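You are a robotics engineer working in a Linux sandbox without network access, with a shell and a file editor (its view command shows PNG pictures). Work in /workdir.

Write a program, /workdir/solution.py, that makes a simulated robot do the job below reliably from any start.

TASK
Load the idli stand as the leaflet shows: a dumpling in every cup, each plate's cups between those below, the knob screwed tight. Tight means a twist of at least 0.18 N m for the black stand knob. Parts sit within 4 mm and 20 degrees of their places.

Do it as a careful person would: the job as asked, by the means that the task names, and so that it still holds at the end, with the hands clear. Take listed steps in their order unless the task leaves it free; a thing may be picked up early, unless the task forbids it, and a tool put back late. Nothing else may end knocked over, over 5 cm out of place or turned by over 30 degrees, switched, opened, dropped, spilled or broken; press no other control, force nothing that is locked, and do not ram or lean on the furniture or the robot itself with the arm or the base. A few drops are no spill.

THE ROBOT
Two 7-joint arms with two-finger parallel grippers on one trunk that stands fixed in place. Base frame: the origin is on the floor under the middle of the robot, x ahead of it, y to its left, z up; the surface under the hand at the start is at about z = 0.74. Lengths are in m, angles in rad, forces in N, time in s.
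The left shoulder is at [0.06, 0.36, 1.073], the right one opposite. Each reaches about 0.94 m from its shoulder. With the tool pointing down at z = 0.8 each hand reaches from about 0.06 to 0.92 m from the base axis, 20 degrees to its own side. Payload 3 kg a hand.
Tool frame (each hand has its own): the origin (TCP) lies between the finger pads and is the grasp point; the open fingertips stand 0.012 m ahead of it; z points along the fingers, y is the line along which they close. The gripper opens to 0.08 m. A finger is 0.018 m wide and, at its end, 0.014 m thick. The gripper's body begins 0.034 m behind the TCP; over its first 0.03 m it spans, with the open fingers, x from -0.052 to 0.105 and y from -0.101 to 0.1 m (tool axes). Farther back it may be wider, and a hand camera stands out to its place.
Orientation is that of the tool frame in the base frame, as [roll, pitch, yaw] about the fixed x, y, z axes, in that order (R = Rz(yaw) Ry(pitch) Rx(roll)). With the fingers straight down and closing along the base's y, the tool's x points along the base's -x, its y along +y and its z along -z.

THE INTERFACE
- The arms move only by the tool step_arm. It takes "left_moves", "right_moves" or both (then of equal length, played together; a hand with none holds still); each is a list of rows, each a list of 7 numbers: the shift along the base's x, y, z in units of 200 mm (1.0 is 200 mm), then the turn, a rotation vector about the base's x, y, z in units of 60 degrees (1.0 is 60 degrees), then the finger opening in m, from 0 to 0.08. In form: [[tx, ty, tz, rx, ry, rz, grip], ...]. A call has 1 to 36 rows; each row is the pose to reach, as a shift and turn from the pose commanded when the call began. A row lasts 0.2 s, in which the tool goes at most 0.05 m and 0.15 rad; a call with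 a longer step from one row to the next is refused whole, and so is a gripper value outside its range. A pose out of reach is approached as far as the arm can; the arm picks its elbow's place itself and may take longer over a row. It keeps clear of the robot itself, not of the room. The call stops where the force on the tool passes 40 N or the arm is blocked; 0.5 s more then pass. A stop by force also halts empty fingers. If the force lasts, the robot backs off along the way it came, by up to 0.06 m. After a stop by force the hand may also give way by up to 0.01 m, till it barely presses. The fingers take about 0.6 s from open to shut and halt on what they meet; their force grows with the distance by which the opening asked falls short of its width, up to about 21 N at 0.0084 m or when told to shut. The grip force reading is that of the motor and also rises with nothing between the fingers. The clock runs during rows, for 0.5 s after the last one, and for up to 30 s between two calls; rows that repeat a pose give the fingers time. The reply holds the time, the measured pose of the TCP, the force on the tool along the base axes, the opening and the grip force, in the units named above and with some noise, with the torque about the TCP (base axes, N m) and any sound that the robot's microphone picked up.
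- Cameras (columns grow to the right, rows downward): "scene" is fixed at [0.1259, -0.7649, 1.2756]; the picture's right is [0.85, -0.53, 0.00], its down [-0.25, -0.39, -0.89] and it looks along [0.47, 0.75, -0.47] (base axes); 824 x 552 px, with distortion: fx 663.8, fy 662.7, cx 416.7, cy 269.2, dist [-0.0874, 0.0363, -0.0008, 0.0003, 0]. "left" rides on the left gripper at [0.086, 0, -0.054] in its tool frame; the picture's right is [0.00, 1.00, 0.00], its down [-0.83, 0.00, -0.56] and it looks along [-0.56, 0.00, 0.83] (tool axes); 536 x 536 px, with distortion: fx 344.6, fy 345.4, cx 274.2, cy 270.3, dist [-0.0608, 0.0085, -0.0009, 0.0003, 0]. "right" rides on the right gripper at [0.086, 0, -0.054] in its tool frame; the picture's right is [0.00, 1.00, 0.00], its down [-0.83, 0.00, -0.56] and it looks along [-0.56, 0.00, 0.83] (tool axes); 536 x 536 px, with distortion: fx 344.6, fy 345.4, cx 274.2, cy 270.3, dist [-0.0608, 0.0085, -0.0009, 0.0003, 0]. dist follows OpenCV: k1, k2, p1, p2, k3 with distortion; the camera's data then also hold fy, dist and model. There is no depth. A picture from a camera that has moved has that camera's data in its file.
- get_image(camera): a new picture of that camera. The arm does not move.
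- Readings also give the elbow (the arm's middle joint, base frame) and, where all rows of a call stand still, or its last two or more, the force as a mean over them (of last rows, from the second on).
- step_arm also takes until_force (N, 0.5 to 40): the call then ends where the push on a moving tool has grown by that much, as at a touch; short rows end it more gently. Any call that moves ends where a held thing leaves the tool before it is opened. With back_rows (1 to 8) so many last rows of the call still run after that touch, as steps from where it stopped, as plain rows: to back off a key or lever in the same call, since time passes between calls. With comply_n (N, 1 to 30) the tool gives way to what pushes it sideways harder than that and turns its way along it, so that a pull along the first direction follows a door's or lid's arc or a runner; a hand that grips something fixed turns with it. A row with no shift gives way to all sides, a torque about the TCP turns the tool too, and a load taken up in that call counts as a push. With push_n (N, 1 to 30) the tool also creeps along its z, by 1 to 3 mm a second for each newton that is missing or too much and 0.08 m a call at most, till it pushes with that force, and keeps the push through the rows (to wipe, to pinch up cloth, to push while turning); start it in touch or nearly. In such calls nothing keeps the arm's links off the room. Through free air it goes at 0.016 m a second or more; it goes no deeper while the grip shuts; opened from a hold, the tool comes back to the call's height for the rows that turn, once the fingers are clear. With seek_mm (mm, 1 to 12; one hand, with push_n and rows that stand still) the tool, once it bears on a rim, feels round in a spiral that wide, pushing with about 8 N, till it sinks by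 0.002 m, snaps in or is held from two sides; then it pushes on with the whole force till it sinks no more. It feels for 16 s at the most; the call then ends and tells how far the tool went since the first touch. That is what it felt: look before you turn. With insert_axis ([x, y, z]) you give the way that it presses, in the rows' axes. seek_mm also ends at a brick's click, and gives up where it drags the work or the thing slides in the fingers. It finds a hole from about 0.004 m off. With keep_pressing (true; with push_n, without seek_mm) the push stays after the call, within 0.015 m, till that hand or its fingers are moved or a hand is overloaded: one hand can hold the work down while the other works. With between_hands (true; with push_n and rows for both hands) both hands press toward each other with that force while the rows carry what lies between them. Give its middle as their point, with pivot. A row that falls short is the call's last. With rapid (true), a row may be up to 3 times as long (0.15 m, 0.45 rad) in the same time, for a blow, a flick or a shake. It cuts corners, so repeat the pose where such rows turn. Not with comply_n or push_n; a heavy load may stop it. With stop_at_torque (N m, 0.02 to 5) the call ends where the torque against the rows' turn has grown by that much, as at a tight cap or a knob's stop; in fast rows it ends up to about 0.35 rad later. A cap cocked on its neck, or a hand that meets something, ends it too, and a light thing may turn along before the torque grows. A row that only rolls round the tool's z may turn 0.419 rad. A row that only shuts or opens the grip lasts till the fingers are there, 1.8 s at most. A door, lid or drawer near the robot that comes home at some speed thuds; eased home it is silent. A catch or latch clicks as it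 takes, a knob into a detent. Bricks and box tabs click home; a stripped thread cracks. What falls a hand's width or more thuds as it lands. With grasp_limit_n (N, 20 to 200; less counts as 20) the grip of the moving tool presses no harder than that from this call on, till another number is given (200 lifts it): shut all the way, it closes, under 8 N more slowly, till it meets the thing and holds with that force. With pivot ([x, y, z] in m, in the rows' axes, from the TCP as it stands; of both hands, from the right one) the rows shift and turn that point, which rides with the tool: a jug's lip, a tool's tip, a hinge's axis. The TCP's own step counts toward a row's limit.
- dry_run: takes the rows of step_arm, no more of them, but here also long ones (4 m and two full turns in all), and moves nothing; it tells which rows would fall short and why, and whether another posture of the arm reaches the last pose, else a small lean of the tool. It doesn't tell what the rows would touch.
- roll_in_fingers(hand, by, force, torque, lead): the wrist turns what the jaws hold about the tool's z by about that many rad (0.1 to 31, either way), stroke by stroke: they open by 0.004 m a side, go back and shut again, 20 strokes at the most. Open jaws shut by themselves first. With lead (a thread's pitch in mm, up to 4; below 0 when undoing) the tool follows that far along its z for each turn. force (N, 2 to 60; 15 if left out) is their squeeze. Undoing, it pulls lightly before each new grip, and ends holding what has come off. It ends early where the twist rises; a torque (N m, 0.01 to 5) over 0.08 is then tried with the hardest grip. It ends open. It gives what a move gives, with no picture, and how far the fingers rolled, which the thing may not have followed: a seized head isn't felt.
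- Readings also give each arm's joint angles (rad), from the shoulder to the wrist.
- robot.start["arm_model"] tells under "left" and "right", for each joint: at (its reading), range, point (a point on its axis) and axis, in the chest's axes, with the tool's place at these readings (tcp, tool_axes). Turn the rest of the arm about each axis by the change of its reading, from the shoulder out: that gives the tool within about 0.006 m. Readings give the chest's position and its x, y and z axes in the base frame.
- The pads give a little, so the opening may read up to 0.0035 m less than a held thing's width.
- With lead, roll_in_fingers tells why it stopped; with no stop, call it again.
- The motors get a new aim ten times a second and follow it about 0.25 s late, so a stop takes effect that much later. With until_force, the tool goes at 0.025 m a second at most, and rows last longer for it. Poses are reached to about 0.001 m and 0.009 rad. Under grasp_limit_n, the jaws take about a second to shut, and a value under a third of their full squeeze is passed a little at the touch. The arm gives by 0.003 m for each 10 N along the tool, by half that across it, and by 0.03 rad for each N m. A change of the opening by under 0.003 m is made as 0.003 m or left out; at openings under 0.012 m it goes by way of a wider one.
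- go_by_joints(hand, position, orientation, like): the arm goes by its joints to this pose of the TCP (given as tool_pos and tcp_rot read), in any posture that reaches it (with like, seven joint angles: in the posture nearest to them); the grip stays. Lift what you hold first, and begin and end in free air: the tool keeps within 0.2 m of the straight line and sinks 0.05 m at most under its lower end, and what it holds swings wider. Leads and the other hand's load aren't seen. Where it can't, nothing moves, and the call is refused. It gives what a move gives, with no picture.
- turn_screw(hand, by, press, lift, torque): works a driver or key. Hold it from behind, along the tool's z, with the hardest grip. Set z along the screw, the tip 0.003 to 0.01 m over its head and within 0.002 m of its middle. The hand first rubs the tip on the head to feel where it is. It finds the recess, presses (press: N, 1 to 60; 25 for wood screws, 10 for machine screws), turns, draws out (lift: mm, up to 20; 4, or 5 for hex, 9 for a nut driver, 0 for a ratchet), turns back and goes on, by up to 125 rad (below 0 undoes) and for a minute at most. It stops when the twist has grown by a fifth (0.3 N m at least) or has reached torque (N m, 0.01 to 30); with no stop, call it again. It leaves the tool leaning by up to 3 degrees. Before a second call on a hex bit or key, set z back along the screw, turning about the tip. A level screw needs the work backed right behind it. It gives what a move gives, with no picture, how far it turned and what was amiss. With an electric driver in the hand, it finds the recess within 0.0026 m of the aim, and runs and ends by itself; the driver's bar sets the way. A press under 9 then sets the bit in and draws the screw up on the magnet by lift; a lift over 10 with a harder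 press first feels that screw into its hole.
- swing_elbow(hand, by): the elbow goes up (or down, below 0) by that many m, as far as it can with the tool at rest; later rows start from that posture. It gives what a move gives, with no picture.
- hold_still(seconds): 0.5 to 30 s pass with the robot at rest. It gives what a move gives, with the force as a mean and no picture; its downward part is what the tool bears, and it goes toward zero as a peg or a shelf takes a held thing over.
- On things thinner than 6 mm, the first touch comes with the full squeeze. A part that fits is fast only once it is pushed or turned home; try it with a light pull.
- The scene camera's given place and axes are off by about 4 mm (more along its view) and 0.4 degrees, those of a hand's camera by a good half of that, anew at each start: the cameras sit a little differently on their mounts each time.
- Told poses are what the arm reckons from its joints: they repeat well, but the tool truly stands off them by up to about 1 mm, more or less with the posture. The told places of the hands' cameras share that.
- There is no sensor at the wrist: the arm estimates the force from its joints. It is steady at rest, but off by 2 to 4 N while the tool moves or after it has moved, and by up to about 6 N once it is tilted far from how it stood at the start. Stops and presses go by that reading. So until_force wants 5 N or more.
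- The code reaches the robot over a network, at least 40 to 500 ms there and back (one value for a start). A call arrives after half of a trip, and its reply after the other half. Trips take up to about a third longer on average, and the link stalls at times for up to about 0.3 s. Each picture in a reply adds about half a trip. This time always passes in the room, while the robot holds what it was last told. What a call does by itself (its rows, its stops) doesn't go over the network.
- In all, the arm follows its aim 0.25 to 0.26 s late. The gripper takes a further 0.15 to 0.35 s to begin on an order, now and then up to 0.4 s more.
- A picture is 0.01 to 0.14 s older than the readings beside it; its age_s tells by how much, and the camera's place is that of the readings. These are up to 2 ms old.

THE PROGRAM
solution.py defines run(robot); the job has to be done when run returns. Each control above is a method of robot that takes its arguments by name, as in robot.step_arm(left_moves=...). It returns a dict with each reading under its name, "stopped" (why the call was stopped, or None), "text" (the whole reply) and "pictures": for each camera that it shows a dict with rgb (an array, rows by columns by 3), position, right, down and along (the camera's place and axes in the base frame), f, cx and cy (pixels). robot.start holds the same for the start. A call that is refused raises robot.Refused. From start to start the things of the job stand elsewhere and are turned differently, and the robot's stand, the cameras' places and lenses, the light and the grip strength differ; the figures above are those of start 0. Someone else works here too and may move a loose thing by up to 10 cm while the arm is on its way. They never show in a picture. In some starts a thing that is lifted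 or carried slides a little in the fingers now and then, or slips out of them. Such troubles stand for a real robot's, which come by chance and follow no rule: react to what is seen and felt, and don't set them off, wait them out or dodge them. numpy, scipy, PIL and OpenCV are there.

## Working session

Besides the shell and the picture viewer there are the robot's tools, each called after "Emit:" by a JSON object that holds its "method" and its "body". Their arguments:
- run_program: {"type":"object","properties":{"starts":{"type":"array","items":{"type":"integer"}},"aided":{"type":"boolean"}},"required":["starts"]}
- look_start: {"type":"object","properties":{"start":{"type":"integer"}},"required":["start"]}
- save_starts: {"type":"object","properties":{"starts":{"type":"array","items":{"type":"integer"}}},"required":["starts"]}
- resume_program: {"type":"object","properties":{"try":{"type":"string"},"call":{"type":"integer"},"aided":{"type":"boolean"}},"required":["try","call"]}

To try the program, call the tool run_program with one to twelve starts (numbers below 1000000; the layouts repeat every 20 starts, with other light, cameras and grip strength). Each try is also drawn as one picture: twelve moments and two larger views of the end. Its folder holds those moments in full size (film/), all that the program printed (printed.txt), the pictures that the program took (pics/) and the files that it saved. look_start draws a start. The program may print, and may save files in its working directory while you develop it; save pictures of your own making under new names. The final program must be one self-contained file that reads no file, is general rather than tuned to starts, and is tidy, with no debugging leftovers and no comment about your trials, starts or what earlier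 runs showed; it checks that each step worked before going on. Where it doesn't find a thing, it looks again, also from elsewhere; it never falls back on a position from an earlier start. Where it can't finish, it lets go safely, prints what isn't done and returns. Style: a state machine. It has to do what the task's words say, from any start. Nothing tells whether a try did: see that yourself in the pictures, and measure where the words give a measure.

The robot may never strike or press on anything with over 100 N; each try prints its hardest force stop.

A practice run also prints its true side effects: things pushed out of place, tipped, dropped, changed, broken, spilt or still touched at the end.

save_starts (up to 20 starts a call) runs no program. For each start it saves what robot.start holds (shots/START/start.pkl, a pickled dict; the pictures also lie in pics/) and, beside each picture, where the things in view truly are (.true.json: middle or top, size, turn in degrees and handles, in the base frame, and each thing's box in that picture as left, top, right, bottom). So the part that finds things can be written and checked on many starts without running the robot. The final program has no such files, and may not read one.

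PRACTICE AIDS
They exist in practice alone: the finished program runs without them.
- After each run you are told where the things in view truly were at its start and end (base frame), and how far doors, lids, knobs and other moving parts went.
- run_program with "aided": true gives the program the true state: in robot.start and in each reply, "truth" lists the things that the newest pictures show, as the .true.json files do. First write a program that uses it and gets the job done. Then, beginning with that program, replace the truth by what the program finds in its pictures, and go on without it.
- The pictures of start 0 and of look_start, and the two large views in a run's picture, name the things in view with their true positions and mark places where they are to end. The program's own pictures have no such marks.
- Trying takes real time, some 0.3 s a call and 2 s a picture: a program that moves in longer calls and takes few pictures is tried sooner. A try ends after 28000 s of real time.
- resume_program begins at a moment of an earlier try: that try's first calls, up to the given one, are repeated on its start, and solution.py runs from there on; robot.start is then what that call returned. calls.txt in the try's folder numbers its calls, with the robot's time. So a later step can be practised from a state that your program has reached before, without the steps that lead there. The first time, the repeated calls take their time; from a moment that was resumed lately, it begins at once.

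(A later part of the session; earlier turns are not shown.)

```bash
cd /workdir && sed -n 1,330p src/e_job.py
```

```text
from d_scene import *

HOVER = 0.045
ROD_VIEW = 0.115
HEMMED_IN = 0.14
NARROWEST_GRIP, WIDEST_GRIP = 0.0352, 0.0368
TWIST_STEPS, TWIST_PUSH = 30, 0.66
MOST_STEPS, MOST_TROUBLES = 260, 20


def crowding(clearance):
    return np.inf if clearance < 0.001 else max(0.014 - clearance, 0) / 0.003


def is_tight(twists):
    """The moments are noisy, so a short run of them has to lie well over 0.18 N m, a long one a little."""
    return any(len(twists) >= count and np.mean(twists[-count:]) > least for count, least in ((8, 0.25), (16, 0.21)))


class Load:
    """A part that an arm is to take, or holds."""

    def __init__(self, kind, arm, source, grasp, end_yaw):
        self.kind, self.arm, self.source, self.grasp, self.end_yaw = kind, arm, source, grasp, end_yaw
        self.local = None
        self.tries = 0

    def pose(self):
        """Where the held part is now, were it set upright about the middle of its outline."""
        lift = self.kind.outline.lift
        point = self.arm.point(self.local + lift * attitude(0, self.grasp[4])[2]) - lift * UP
        return upright(*point, self.source[3] + self.arm.pose[3] - self.grasp[3])


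class Job:
    """The state machine: each state is a method that returns the next one."""

    def __init__(self, robot):
        self.robot = robot
        self.arms = [Arm(robot, "left"), Arm(robot, "right")]
        self.scene = Scene()
        self.uncalibrated = list(self.arms)
        self.load = None
        self.placed = None
        self.askew = None
        self.failed_grasps = []
        self.dumpling_grip = NARROWEST_GRIP
        self.knob_tight = False

    def run(self):
        state, steps, troubles = self.start, 0, 0
        while state:
            steps += 1
            if steps > MOST_STEPS or troubles > MOST_TROUBLES:
                state = self.finish
            try:
                state = state()
            except Exception as trouble:
                print(f"{state.__name__}: {trouble}")
                troubles += 1
                state = None if state == self.finish else self.recover

    # Looking

    def use(self, arm):
        """Gives the table to this arm."""
        if arm is not self.arm or arm.has_drifted():
            self.arm.park()
            self.arm = arm
        if self.scene.stand is not None:
            self.scene.stand[2] = arm.table

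    def look_from(self, pose):
        self.arm.travel(pose)
        return self.arm.look()

    def overviews(self):
        """Pictures from above that cover this arm's side of the table."""
        arm = self.arm
        for x, y in ((0.48, 0.42), (0.63, 0.42), (0.63, 0.12), (0.48, 0.12)):
            yield self.look_from(arm.peer((x, arm.sign * y, arm.table), 0.4, deg(24), arm.sign * deg([0, 15, 30])))

    def sight_stand(self, view):
        """Finds the stand, by its top plate once it has one. Gives that plate's or the stand's pose."""
        scene, table = self.scene, self.arm.table
        if scene.plates:
            guesses = [scene.top_plate(), *view.search(RIM, scene.top_plate()[2], 0.45, 4)]
            fits = (fit_plate(view, guess) for guess in guesses if apart(guess, scene.stand) < 0.125)
            pose = next((fit for fit in fits if is_plate(view, fit) and abs(fit[2] - guesses[0][2]) < 0.007), None)
        else:
            fits = [settle([view], BASE, guess, 0.004) for guess in view.search(FOOT, table, 0.45, 8)]
            fits = [fit for fit in fits if scene.in_bounds(fit) and view.match(BASE, fit)[0] > 0.55]
            pose = max(fits, key=lambda fit: view.match(BASE, fit)[0], default=None)
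        if pose is not None:
            scene.stand = upright(*pose[:2], table)
            if scene.plates:
                scene.top_yaw += wrap(pose[3] - scene.top_yaw, CUP_TURN)
        return pose

    def stand_views(self):
        """Slanted pictures of the stand from its three sides, so that the rod falls between two cups."""
        scene, arm = self.scene, self.arm
        yaws = [yaw for yaw in arm.yaws() if abs(wrap(yaw - scene.top_yaw, CUP_TURN)) > deg(48)]
        while yaws:
            point = np.r_[scene.stand[:2], scene.seat(max(scene.plates - 1, 0)) + PLATE_FACE]
            pose = arm.peer(point, 0.29, deg(8), yaws)
            if np.isfinite(arm.strain(pose)):
                yield self.look_from(pose)
            yaws = [yaw for yaw in yaws if abs(wrap(yaw - pose[3])) > deg(40)]

    def sight_rod(self, view, far):
        """Fits the rod's tip near where the stand is thought to be."""
        poses = lattice(self.scene.stand, x=(far, 0.0004), y=(far, 0.0004))
        scores = (view.match(TIP, poses) + view.match(ROD, poses)) / 2 - (apart(poses, self.scene.stand) / 0.007) ** 2
        return refine([view], ROD, poses[scores.argmax()], [0, 1])

    def sight_load(self, view):
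        """Measures how a plate or spacer has slid and turned in the fingers."""
        load, arm, outline = self.load, self.arm, self.load.kind.outline
        guess, spans, free = load.pose(), dict(x=(0.002, 0.001), y=(0.002, 0.001), z=(0.008, 0.001)), [0, 1, 2]
        if load.kind is PLATES:
            spans["yaw"], free = (deg(16), deg(1)), [0, 1, 2, 3, 4, 5]
        pose = refine([view], outline, best_of([view], outline, lattice(guess - upright(0, 0, 0.004), **spans)), free)
        self.log("load", load.kind.name, (pose - guess)[:3] @ attitude(arm.pose[3], 0) * 1e3, np.degrees(pose - guess)[3:], view.match(outline, pose))
        if view.match(outline, pose)[0] > 0.42:
            load.local = (pose[:3] - arm.pos) @ arm.axes
            load.source[3] += pose[3] - guess[3]

    def shows_dumpling(self, view):
        """Whether a dumpling is seen between the fingers."""
        pose = settle([view], DUMPLING, self.load.pose(), 0.004)
        self.log("held", dumpling_likeness(view, pose), self.arm.gap, self.arm.squeeze, (pose - self.load.pose())[:2] * 1e3)
        return dumpling_likeness(view, pose) > 0.2

    def askew_dumpling(self, view, plate):
        """A cup whose dumpling lies too far off its middle, with that offset, if there is one."""
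        for index, offset in self.scene.offsets_in_cups(view, plate).items():
            if np.linalg.norm(offset) > 0.0036 and len(self.failures_at(self.scene.cup(index))) < 3:
                return index, offset
        return None

    # Planning

    def wanted(self):
        """The kind of part that the leaflet calls for next, if any."""
        scene = self.scene
        if scene.plates == scene.caps:
            return PLATES if scene.plates < PLATE_COUNT else None
        if not all(scene.filled):
            return DUMPLINGS
        if scene.plates == PLATE_COUNT:
            return KNOBS
        return TOPPLED if scene.loose[TOPPLED] else SPACERS

    def next_task(self):
        return self.approach if self.wanted() else self.finish if self.knob_tight else self.tighten

    def failures_at(self, place):
        return [grasp for grasp in self.failed_grasps if apart(grasp, place) < 0.02]

    def rod_route(self, yaw, lean):
        """The poses from which to see the rod and to go down it."""
        stand = self.scene.stand
        over = hand_pose(stand[:3] + TRAVEL * UP, yaw, lean)
        view = over + np.r_[(ROD_VIEW if lean > deg(20) else 0.04) * heading(yaw), 0, 0]
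        return view, over, at_height(over, self.scene.seat(self.scene.caps) + 0.04)

    def cup_plan(self, cups, best_lean):
        """The cup and the hand pose of the easiest way to set a dumpling into one of these cups."""
        scene, arm, options = self.scene, self.arm, []
        for index in cups:
            cup, balls = scene.cup(index), scene.obstacles()
            balls = balls[(balls[:, 2] > cup[2] + 0.007) & (apart(balls, cup) > 0.001)]
            for pose in (hand_pose(cup[:3] + 0.0265 * UP, yaw, lean) for lean in DUMPLINGS.leans for yaw in arm.yaws()):
                cost = arm.strain(pose, at_height(pose, arm.table + TRAVEL)) + ((pose[4] - best_lean) / deg(20)) ** 2
                if np.isfinite(cost):
                    options.append((cost + crowding(scene.clearance(arm, pose, 0.048, balls)), index, pose))
        cost, index, pose = min(options, key=lambda option: option[0], default=(np.inf, None, None))
        self.log("plan", cost)
        if not np.isfinite(cost):
            raise Trouble("no cup can be reached")
        return index, pose

    def grasp_plan(self, kind, arm, source):
        """The cost and the plan of the easiest way for an arm to bring a part to the rod."""
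        scene, balls, options = self.scene, self.scene.obstacles(skip=source), []
        for rank, lean in enumerate(kind.leans):
            at_rod = {}
            if kind in (SPACERS, KNOBS):
                at_rod = {yaw: arm.strain(*self.rod_route(yaw, lean)) for yaw in arm.yaws()}
            for yaw in arm.yaws():
                if kind is TOPPLED and abs(wrap(yaw - source[3], np.pi)) > deg(2.6):
                    continue
                grasp = hand_pose(source[:3] + kind.grip_height * UP, yaw, lean)
                cost = arm.strain(grasp, at_height(grasp, arm.table + TRAVEL))
                if not np.isfinite(cost):
                    continue
                cost += crowding(scene.clearance(arm, grasp, kind.opening, balls))
                cost += 3 * sum(abs(wrap(yaw - failed[3], np.pi)) < deg(42) for failed in self.failures_at(source))
                if kind is PLATES:
                    turn = wrap(scene.next_yaw() - source[3], CUP_TURN)
                    ends = [yaw + turn + n * CUP_TURN for n in (-1, 0, 1)]
                    ends = {end: arm.strain(*self.rod_route(end, lean)) for end in ends}
                else:
                    ends = at_rod or {yaw: 0.0}
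                end = min(ends, key=lambda end: ends[end] + 0.15 * abs(end - yaw))
                cost += ends[end] + 0.15 * abs(end - yaw) + (0.3 * rank if kind is DUMPLINGS else 3.5 * bool(rank))
                options.append((cost, Load(kind, arm, source, grasp, end)))
        return min(options, key=lambda option: option[0], default=(np.inf, None))

    def choose(self, kind):
        """The part to take next: those near the stand come first, before the growing stack hems them in."""
        scene = self.scene

        def side(pose):
            return self.arms[0 if pose[1] > scene.stand[1] else 1]

        def order(pose):
            distance = apart(pose, scene.stand)
            strayed = kind is DUMPLINGS and pose[2] < self.arm.table + TRAY / 2 and distance > HEMMED_IN
            return strayed, distance + 0.02 * (side(pose) is not self.arm)

        options = []
        for pose in sorted(scene.loose[kind], key=order):
            between = abs(pose[1] - scene.stand[1]) < 0.15
            plans = [self.grasp_plan(kind, arm, pose) for arm in (self.arms if between else [side(pose)])]
            options.append(min(plans, key=lambda plan: plan[0] + 0.5 * (plan[1] is None or plan[1].arm is not self.arm)))
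            if options[-1][0] < (np.inf if kind is not PLATES and apart(pose, scene.stand) < HEMMED_IN else 3.0):
                return options[-1][1]
        cost, load = min(options, key=lambda option: option[0], default=(np.inf, None))
        if not np.isfinite(cost):
            raise Trouble(f"no {kind.name} is seen where it can be gripped")
        return load

    # States

    def start(self):
        self.arms[1].park()
        return self.calibrate

    def calibrate(self):
        """Finds how an arm's camera sits, and the table's height, from views of a plate."""
        self.use(self.uncalibrated[0])
        arm = self.arm
        plates = next(filter(None, (find_plates(view, arm.table + TRAY) for view in self.overviews())), None)
        if not plates:
            raise Trouble("no plate is seen")
        plate = min(plates, key=lambda pose: apart(pose, arm.shoulder))
        views, poses = [], []
        for distance, yaw, lean in ((0.28, 0, 34), (0.19, 50, 34), (0.19, -90, 34), (0.19, -20, 34), (0.2, -20, 5)):
            arm.move(arm.peer(plate[:3] + PLATE_FACE * UP, distance, deg(lean), [arm.sign * deg(yaw)]))
            views.append(arm.look())
            plate = min(find_plates(views[-1], plate[2]), key=lambda pose: apart(pose, plate), default=None)
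            if plate is None:
                raise Trouble("the plate is no longer in sight")
            poses.append(plate)
        mount, plate, misfit = calibrate(views, poses)
        self.log("calib", arm.side, mount * 1e3, plate[2], misfit)
        if misfit > 1.2:
            raise Trouble("the views of the plate disagree")
        arm.mount, arm.table = mount, plate[2] - TRAY
        self.uncalibrated.pop(0)
        return self.calibrate if self.uncalibrated else self.survey

    def survey(self):
        """Maps the whole table."""
        scene, stand_seen = self.scene, False
        scene.tray_spots = scene.tray_spots[:0]
        for arm in sorted(self.arms, key=lambda arm: arm is not self.arm):
            self.use(arm)
            for view in self.overviews():
                stand_seen = stand_seen or self.sight_stand(view) is not None
                scene.note_trays(view, arm.table)
                scene.note(view, arm.table)
        if not stand_seen:
            raise Trouble("the stand is not seen")
        if scene.back is None:
            scene.set_back()
        self.log("survey", {k.name: len(v) for k, v in scene.loose.items()}, scene.stand[:3], scene.back)
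        return self.inspect

    def inspect(self):
        """Checks on the stand itself what has been done; where it is not as expected, all its views decide."""
        scene, expected, readings = self.scene, self.scene.top_load(), []
        placed, self.placed = self.placed, None
        for view in self.stand_views():
            plate = self.sight_stand(view)
            if plate is None:
                continue
            scene.note(view, self.arm.table)
            if not scene.plates:
                return self.approach
            if placed is PLATES and scene.plates > 1 and abs(scene.stagger_error()) > deg(7):
                return self.turn_plate
            readings.append(scene.read_top(view))
            self.log("inspect", placed and placed.name, *self.dev_top(view, plate))
            if readings[-1] == expected:
                self.askew = self.askew_dumpling(view, plate) if placed is DUMPLINGS else None
                return self.straighten if self.askew else self.next_task()
        if readings:
            *scene.filled, capped = (np.mean(readings, 0) + 0.01 * np.array(expected) > 0.5).tolist()
            scene.caps = scene.plates - 1 + capped
            return self.next_task() if scene.top_load() == expected else self.survey
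        if placed is PLATES:
            scene.plates -= 1
            scene.filled = [scene.plates > 0] * 3
        raise Trouble("the stand is not as expected")

    def approach(self):
        """Goes over the next part and looks at it again from close by."""
        scene, kind = self.scene, self.wanted()
        load, count = self.choose(kind), len(scene.loose[kind])
        arm = load.arm
        self.use(arm)
        arm.opening = kind.opening
        view = self.look_from(at_height(load.grasp, load.grasp[2] + HOVER))
        scene.note(view, arm.table)
        seen = scene.nearest(kind, load.source, 0.008)
        self.log("approach", kind.name, arm.side, load.source[:4], np.degrees(load.grasp[3:]), np.degrees(load.end_yaw), None if seen is None else (seen - load.source)[:4] * 1e3)
        if seen is None and len(scene.loose[kind]) >= count:
            return self.approach
        if seen is None or (seen is load.source and not kind.is_there(view, seen)):
            scene.forget(kind, load.source)
            self.failed_grasps.append(load.grasp)
            raise Trouble(f"the {kind.name} is not where it was")
        if kind is TOPPLED:
            load.grasp[3] += wrap(seen[3] - load.grasp[3], np.pi)
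        load.source, load.grasp = seen, hand_pose(seen[:3] + kind.grip_height * UP, *load.grasp[3:])
        if scene.clearance(arm, load.grasp, kind.opening, scene.obstacles(skip=seen)) < 0.001:
```

```bash
cd /workdir && sed -n 330,630p src/e_job.py
```

```text
        if scene.clearance(arm, load.grasp, kind.opening, scene.obstacles(skip=seen)) < 0.001:
            return self.approach
        self.load = load
        return self.grip

    def reach(self, pose, kind):
        """Lowers the open fingers round a part on the rod."""
        arm = self.arm
        arm.opening = kind.opening
        arm.travel(at_height(pose, arm.table + TRAVEL))
        if not arm.feel_down(pose):
            raise Trouble(f"the fingers met something on the way down to the {kind.name}")

    def close_on(self, kind):
        arm = self.arm
        arm.close_firmly()
        self.log("grip", kind.name, arm.gap, arm.opening, arm.squeeze, arm.pos * 1e3)
        if not kind.width - 0.0045 < arm.gap < kind.width + 0.002:
            raise Trouble(f"the fingers did not close on the {kind.name}")

    def grip(self):
        """Takes the part and lifts it; a dumpling that sits too tight is tried again, wider and from another side."""
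        load, arm, kind = self.load, self.arm, self.load.kind
        arm.move(at_height(load.grasp, load.grasp[2] + 0.028))
        if kind is DUMPLINGS:
            if not arm.wedge_onto(load.grasp, self.dumpling_grip, 9 if self.failures_at(load.source) else 8):
                self.log("wedge", np.array(arm.felt), "refused", self.dumpling_grip)
                self.failed_grasps.append(load.grasp)
                self.dumpling_grip = min(self.dumpling_grip + 0.0004, WIDEST_GRIP)
                self.let_go()
                return self.approach
            self.log("wedge", np.array(arm.felt))
        elif arm.feel_down(load.grasp):
            self.close_on(kind)
        else:
            raise Trouble(f"the fingers met something on the way down to the {kind.name}")
        self.log("grip" if kind is DUMPLINGS else "down", kind.name, arm.gap, arm.opening, arm.squeeze, arm.lift, (arm.pos - load.grasp[:3]) * 1e3)
        load.local = (load.source[:3] - arm.pos) @ arm.axes * (1, 0, 1)
        self.scene.forget(kind, load.source)
        arm.rise()
        return self.delivery()

    def delivery(self):
        """The state that deals with the held part."""
        return {DUMPLINGS: self.fill_cup, TOPPLED: self.stand_up}.get(self.load.kind, self.sight)

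    def stand_up(self):
        """Tips a toppled spacer nearly upright on a free spot, where it falls onto its end."""
        arm, scene = self.arm, self.scene
        balls, source = scene.obstacles(), self.load.source
        spots = sorted(scene.free_spots(source), key=lambda spot: apart(spot, source))[:12]
        poses = [hand_pose(spot[:3] + 0.0175 * UP, yaw, deg(-25)) for spot in spots for yaw in arm.yaws()[::3]]
        costs = [arm.strain(pose, at_height(pose, arm.table + TRAVEL))
                 + crowding(scene.clearance(arm, pose, TOPPLED.opening, balls)) for pose in poses]
        if not np.isfinite(min(costs, default=np.inf)):
            raise Trouble("there is no room to stand the spacer up")
        pose = poses[np.argmin(costs)]
        self.log("standup", pose[:3], np.degrees(pose[3:]), min(costs))
        arm.travel(at_height(pose, pose[2] + 0.02))
        arm.feel_down(pose)
        self.log("down", (arm.pos - pose[:3]) * 1e3, arm.lift, arm.gap)
        self.let_go()
        return self.survey

    def fill_cup(self):
        """Takes the dumpling down to just above the floor of a free cup."""
        load, arm, scene = self.load, self.arm, self.scene
        index, pose = self.cup_plan(np.flatnonzero(np.logical_not(scene.filled)), load.grasp[4])
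        view = self.look_from(at_height(pose, arm.table + TRAVEL))
        if not self.shows_dumpling(view):
            self.dumpling_grip = NARROWEST_GRIP
            raise Trouble("the dumpling is not in the fingers")
        view.hide(DUMPLING.placed(load.pose(), view.eye)[0][0])
        before = scene.cup(index)
        if self.sight_stand(view) is None:
            raise Trouble("the top plate is not seen")
        self.log("cup", index, 0, np.degrees(pose[3:]), (scene.cup(index) - before)[:3] * 1e3)
        if apart(scene.cup(index), before) > 0.004:
            return self.fill_cup
        pose[:2] = (scene.cup(index)[:3] - attitude(*pose[3:]) @ load.local)[:2]
        arm.move(at_height(pose, arm.pose[2]), at_height(pose, pose[2] + 0.02))
        if not arm.feel_down(pose) and arm.pos[2] > pose[2] + 0.008:
            raise Trouble("the hand met something over the cup")
        self.centre_over(index)
        scene.filled[index] = True
        return self.release

    def centre_over(self, index):
        """Brings the held dumpling over the very middle of a cup, going by a picture of both from close by."""
        load, arm, scene = self.load, self.arm, self.scene
        view, along = arm.look(), heading(arm.pose[3])
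        foot = load.local + np.clip(dumpling_offset(view, load.pose()) @ along, -0.003, 0.003) * along @ arm.axes
        view.hide(DUMPLING.placed(load.pose(), view.eye)[0][0])
        if not scene.refit_top(view):
            self.log("centre: plate not seen")
            return
        self.log("centre", (foot - load.local) * 1e3, (scene.cup(index)[:3] - arm.point(foot))[:2] * 1e3)
        for _ in range(3):
            if apart(arm.point(foot), scene.cup(index)) > 0.0007:
                arm.move(at_height(arm.steer(foot, scene.cup(index)[:3]), arm.pose[2]))
        self.log("centred", (scene.cup(index)[:3] - arm.point(foot))[:2] * 1e3)

    def straighten(self):
        """Takes a dumpling that lies off the middle of its cup by its top, and sets it right."""
        arm, (index, offset) = self.arm, self.askew
        pose = self.cup_plan([index], DUMPLINGS.leans[0])[1]
        grasp = pose + np.r_[offset, 0, 0]
        self.failed_grasps.append(grasp)
        arm.opening = DUMPLINGS.opening
        arm.travel(at_height(grasp, grasp[2] + 0.024))
        arm.wedge_onto(grasp, NARROWEST_GRIP, 6)
        self.log("straighten", index, offset * 1e3, np.degrees(pose[3:]), np.array(arm.felt))
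        height = arm.pose[2] + 0.003
        arm.move(at_height(grasp, height), at_height(pose, height))
        self.let_go()
        self.placed = DUMPLINGS
        return self.inspect

    def sight(self):
        """Looks at the rod past the held part."""
        load, arm, scene = self.load, self.arm, self.scene
        view = self.look_from(self.rod_route(load.end_yaw, load.grasp[4])[0])
        if load.kind is not KNOBS:
            self.sight_load(view)
        if load.kind is PLATES:
            view.hide(load.pose()[:3] + arc(PLATE_RADIUS + 0.002, PLATE_FACE, 48)[:, :3])
        before = scene.stand
        plate_seen = scene.plates > 0 and self.sight_stand(view) is not None
        if apart(scene.stand, before) > 0.01:
            return self.sight
        rod = self.sight_rod(view, 0.002 if plate_seen else 0.005)
        self.log("rod", plate_seen, (scene.stand - before)[:2] * 1e3, (rod - scene.stand)[:2] * 1e3, view.match(TIP, rod), view.match(SHAFT, rod))
        if not (plate_seen or scene.glimpses_top(view) or max(view.match(TIP, rod), view.match(SHAFT, rod)) > 0.48):
            raise Trouble("the rod is not seen")
        if load.kind is PLATES:
            load.end_yaw += wrap(scene.next_yaw() - load.pose()[3], CUP_TURN)
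        scene.stand = rod
        return self.screw_on if load.kind is KNOBS else self.thread

    def poke(self, mouth, aim):
        """Lowers a bore's mouth onto a point; tells how far it sank below that."""
        arm = self.arm
        for height in (0.007, 0.003):
            arm.move(arm.steer(mouth, aim + height * UP))
        arm.feel_down(arm.steer(mouth, aim - 0.01 * UP))
        self.log("poke", (arm.point(mouth) - aim) * 1e3, arm.reply[arm.side + "_contact_force"])
        return aim[2] - arm.point(mouth)[2]

    def find_rod(self, mouth, depth):
        """Feels for the rod's tip with a bore, until that sinks by depth or clearly deeper than beside the rod."""
        load, arm = self.load, self.arm
        tip = self.scene.stand[:3] + ROD_TOP * UP
        arm.move(hand_pose(np.r_[tip[:2], arm.point(mouth)[2]], load.end_yaw, load.grasp[4], mouth))
        aims, felt = [tip, *(tip + 0.002 * heading(deg(np.arange(0, 360, 60))))], []
        for _ in range(len(aims)):
            aim = aims.pop(0)
            sunk = self.poke(mouth, aim)
            if sunk > depth or any(sunk > other + 0.003 for other, _ in felt):
                return
            aims = [place for other, place in felt if other > sunk + 0.003][-1:] + aims
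            felt.append((sunk, aim))
            arm.move(at_height(arm.pose, arm.pose[2] + 0.006))
        raise Trouble(f"the {load.kind.name} does not go onto the rod")

    def thread(self):
        """Slips a plate or spacer over the rod and takes it down as far as the hand can go."""
        load, arm, scene = self.load, self.arm, self.scene
        lean = load.grasp[4]
        self.find_rod(load.local + (HUB_FOOT if load.kind is PLATES else 0.0) * attitude(0, lean)[2], 0.006)
        seat = scene.seat(scene.plates) if load.kind is PLATES else scene.cap()[2]
        lowest = scene.stand[2] + ROD_TOP - (0.093 if lean > deg(20) else 0.03)
        pose = at_height(arm.pose, max(arm.pose[2] + seat + 0.0015 - load.pose()[2], lowest))
        ok = arm.feel_down(pose)
        self.log("down", ok, (arm.pos - pose[:3]) * 1e3, arm.reply["stopped"], arm.reply[arm.side + "_contact_force"])
        if load.kind is PLATES:
            scene.due_yaw, scene.top_yaw = scene.next_yaw(), load.pose()[3]
            scene.plates, scene.filled = scene.plates + 1, [False] * 3
        else:
            scene.caps += 1
        return self.release

    def let_go(self):
        """Opens the fingers, if they are closed, and takes the hand straight up."""
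        arm = self.arm
        arm.loosen()
        self.load = None
        arm.rise()
        arm.opening = 0.08

    def release(self):
        self.placed = self.load.kind
        self.let_go()
        return self.inspect

    def turn_plate(self):
        """Turns the top plate by its hub until its cups lie between those below."""
        arm, scene = self.arm, self.scene
        plate, turn = scene.top_plate(), (0, 0, 0, scene.stagger_error(), 0)
        poses = [hand_pose(plate[:3] + PLATES.grip_height * UP, yaw, PLATES.leans[0]) for yaw in arm.yaws()]
        self.reach(min(poses, key=lambda pose: arm.strain(pose, pose - turn, at_height(pose, arm.table + TRAVEL))), PLATES)
        self.close_on(PLATES)
        self.sight_stand(arm.look())
        self.log("turn", np.degrees(turn[3]), np.degrees(scene.stagger_error()))
        arm.move(arm.pose - (0, 0, 0, scene.stagger_error(), 0))
        self.let_go()
        self.placed = PLATES
        return self.inspect

    def screw_on(self):
        """Sets the knob on the rod and spins it down to the top plate."""
        self.find_rod(self.load.local, 0.0015)
        self.load, self.scene.caps = None, PLATE_COUNT
        self.arm.run_down(self.scene.cap()[2] + 0.0315)
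        self.log("rolled", self.arm.pos * 1e3, self.arm.reply["stopped"])
        return self.inspect

    def grip_knob(self):
        """Closes on the knob on the rod; gives the moment felt in a turn with the fingers still open."""
        arm, point = self.arm, self.scene.cap()[:3] + 0.029 * UP
        poses = [hand_pose(point, yaw, 0.0) for yaw in arm.yaws()]
        start = min(poses, key=lambda pose: arm.strain(pose, pose - (0, 0, 0, TWIST_STEPS * TWIST_STEP, 0)))
        self.reach(start, KNOBS)
        idle = [arm.twist() for _ in range(TWIST_STEPS)]
        self.log("idle", arm.side, np.degrees(start[3]), np.mean(idle), np.std(idle), np.array(idle))
        arm.move(start)
        self.close_on(KNOBS)
        return np.mean(idle)

    def tighten(self):
        """Turns the knob tight, pressing down so that the stand does not turn along."""
        arm, twists = self.arm, []
        idle = self.grip_knob()
        push, lowest = TWIST_PUSH * min(arm.squeeze, 24), arm.pos[2] - 0.0045
        arm.play([arm.pose] * 10, push_n=push)
        while not is_tight(twists) and len(twists) < TWIST_STEPS and arm.pos[2] > lowest:
            twists.append(arm.twist(push_n=push) - idle)
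            self.log("twist", twists[-1], np.mean(twists[-8:]), arm.pos[2] * 1e3, arm.lift, arm.gap)
        arm.move(at_height(arm.pose, arm.pose[2] + GIVE * push))
        arm.loosen()
        arm.aim = arm.pos, arm.axes
        self.log("eased", arm.pos[2] * 1e3, arm.lift)
        self.knob_tight = is_tight(twists)
        if self.knob_tight:
            return self.inspect
        if np.mean(twists[-12:]) < 0.08:
            arm.run_down(self.scene.cap()[2] + 0.0315)
        raise Trouble("the knob is not tight yet")

    def put_back(self):
        """Sets the held part down where it came from."""
        arm, grasp = self.arm, self.load.grasp
        arm.travel(at_height(grasp, grasp[2] + HOVER))
        arm.feel_down(grasp)
        self.let_go()
        return self.survey

    def holds(self):
        """Whether a part is in the fingers."""
        load, arm = self.load, self.arm
        if load is None or load.local is None:
            return False
        arm.set_fingers(arm.opening, 2)
        return self.shows_dumpling(arm.look()) if load.kind is DUMPLINGS else arm.gap > load.kind.width / 2

    def recover(self):
        """Gets clear, then tries again with a held part or else looks over the table anew."""
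        load, arm = self.load, self.arm
        if load:
            self.failed_grasps.append(load.grasp)
        if self.holds():
            self.use(arm)
            load.tries += 1
            return self.put_back if load.tries > 2 else self.delivery()
        self.let_go()
        return self.calibrate if self.uncalibrated else self.survey

    def finish(self):
        """Tells what is not done, sets down what is held and takes the hands away."""
        scene = self.scene
        if not self.knob_tight:
            dumplings = 3 * max(scene.plates - 1, 0) + sum(scene.filled)
            print(f"Not done: the stand holds {scene.plates} of {PLATE_COUNT} plates, {dumplings} of "
                  f"{3 * PLATE_COUNT} dumplings and {scene.caps} of {PLATE_COUNT - 1} spacers; the knob is not tight.")
        if self.holds():
            self.put_back()
        self.let_go()
        self.arm.park()


def run(robot):
    Job(robot).run()
```

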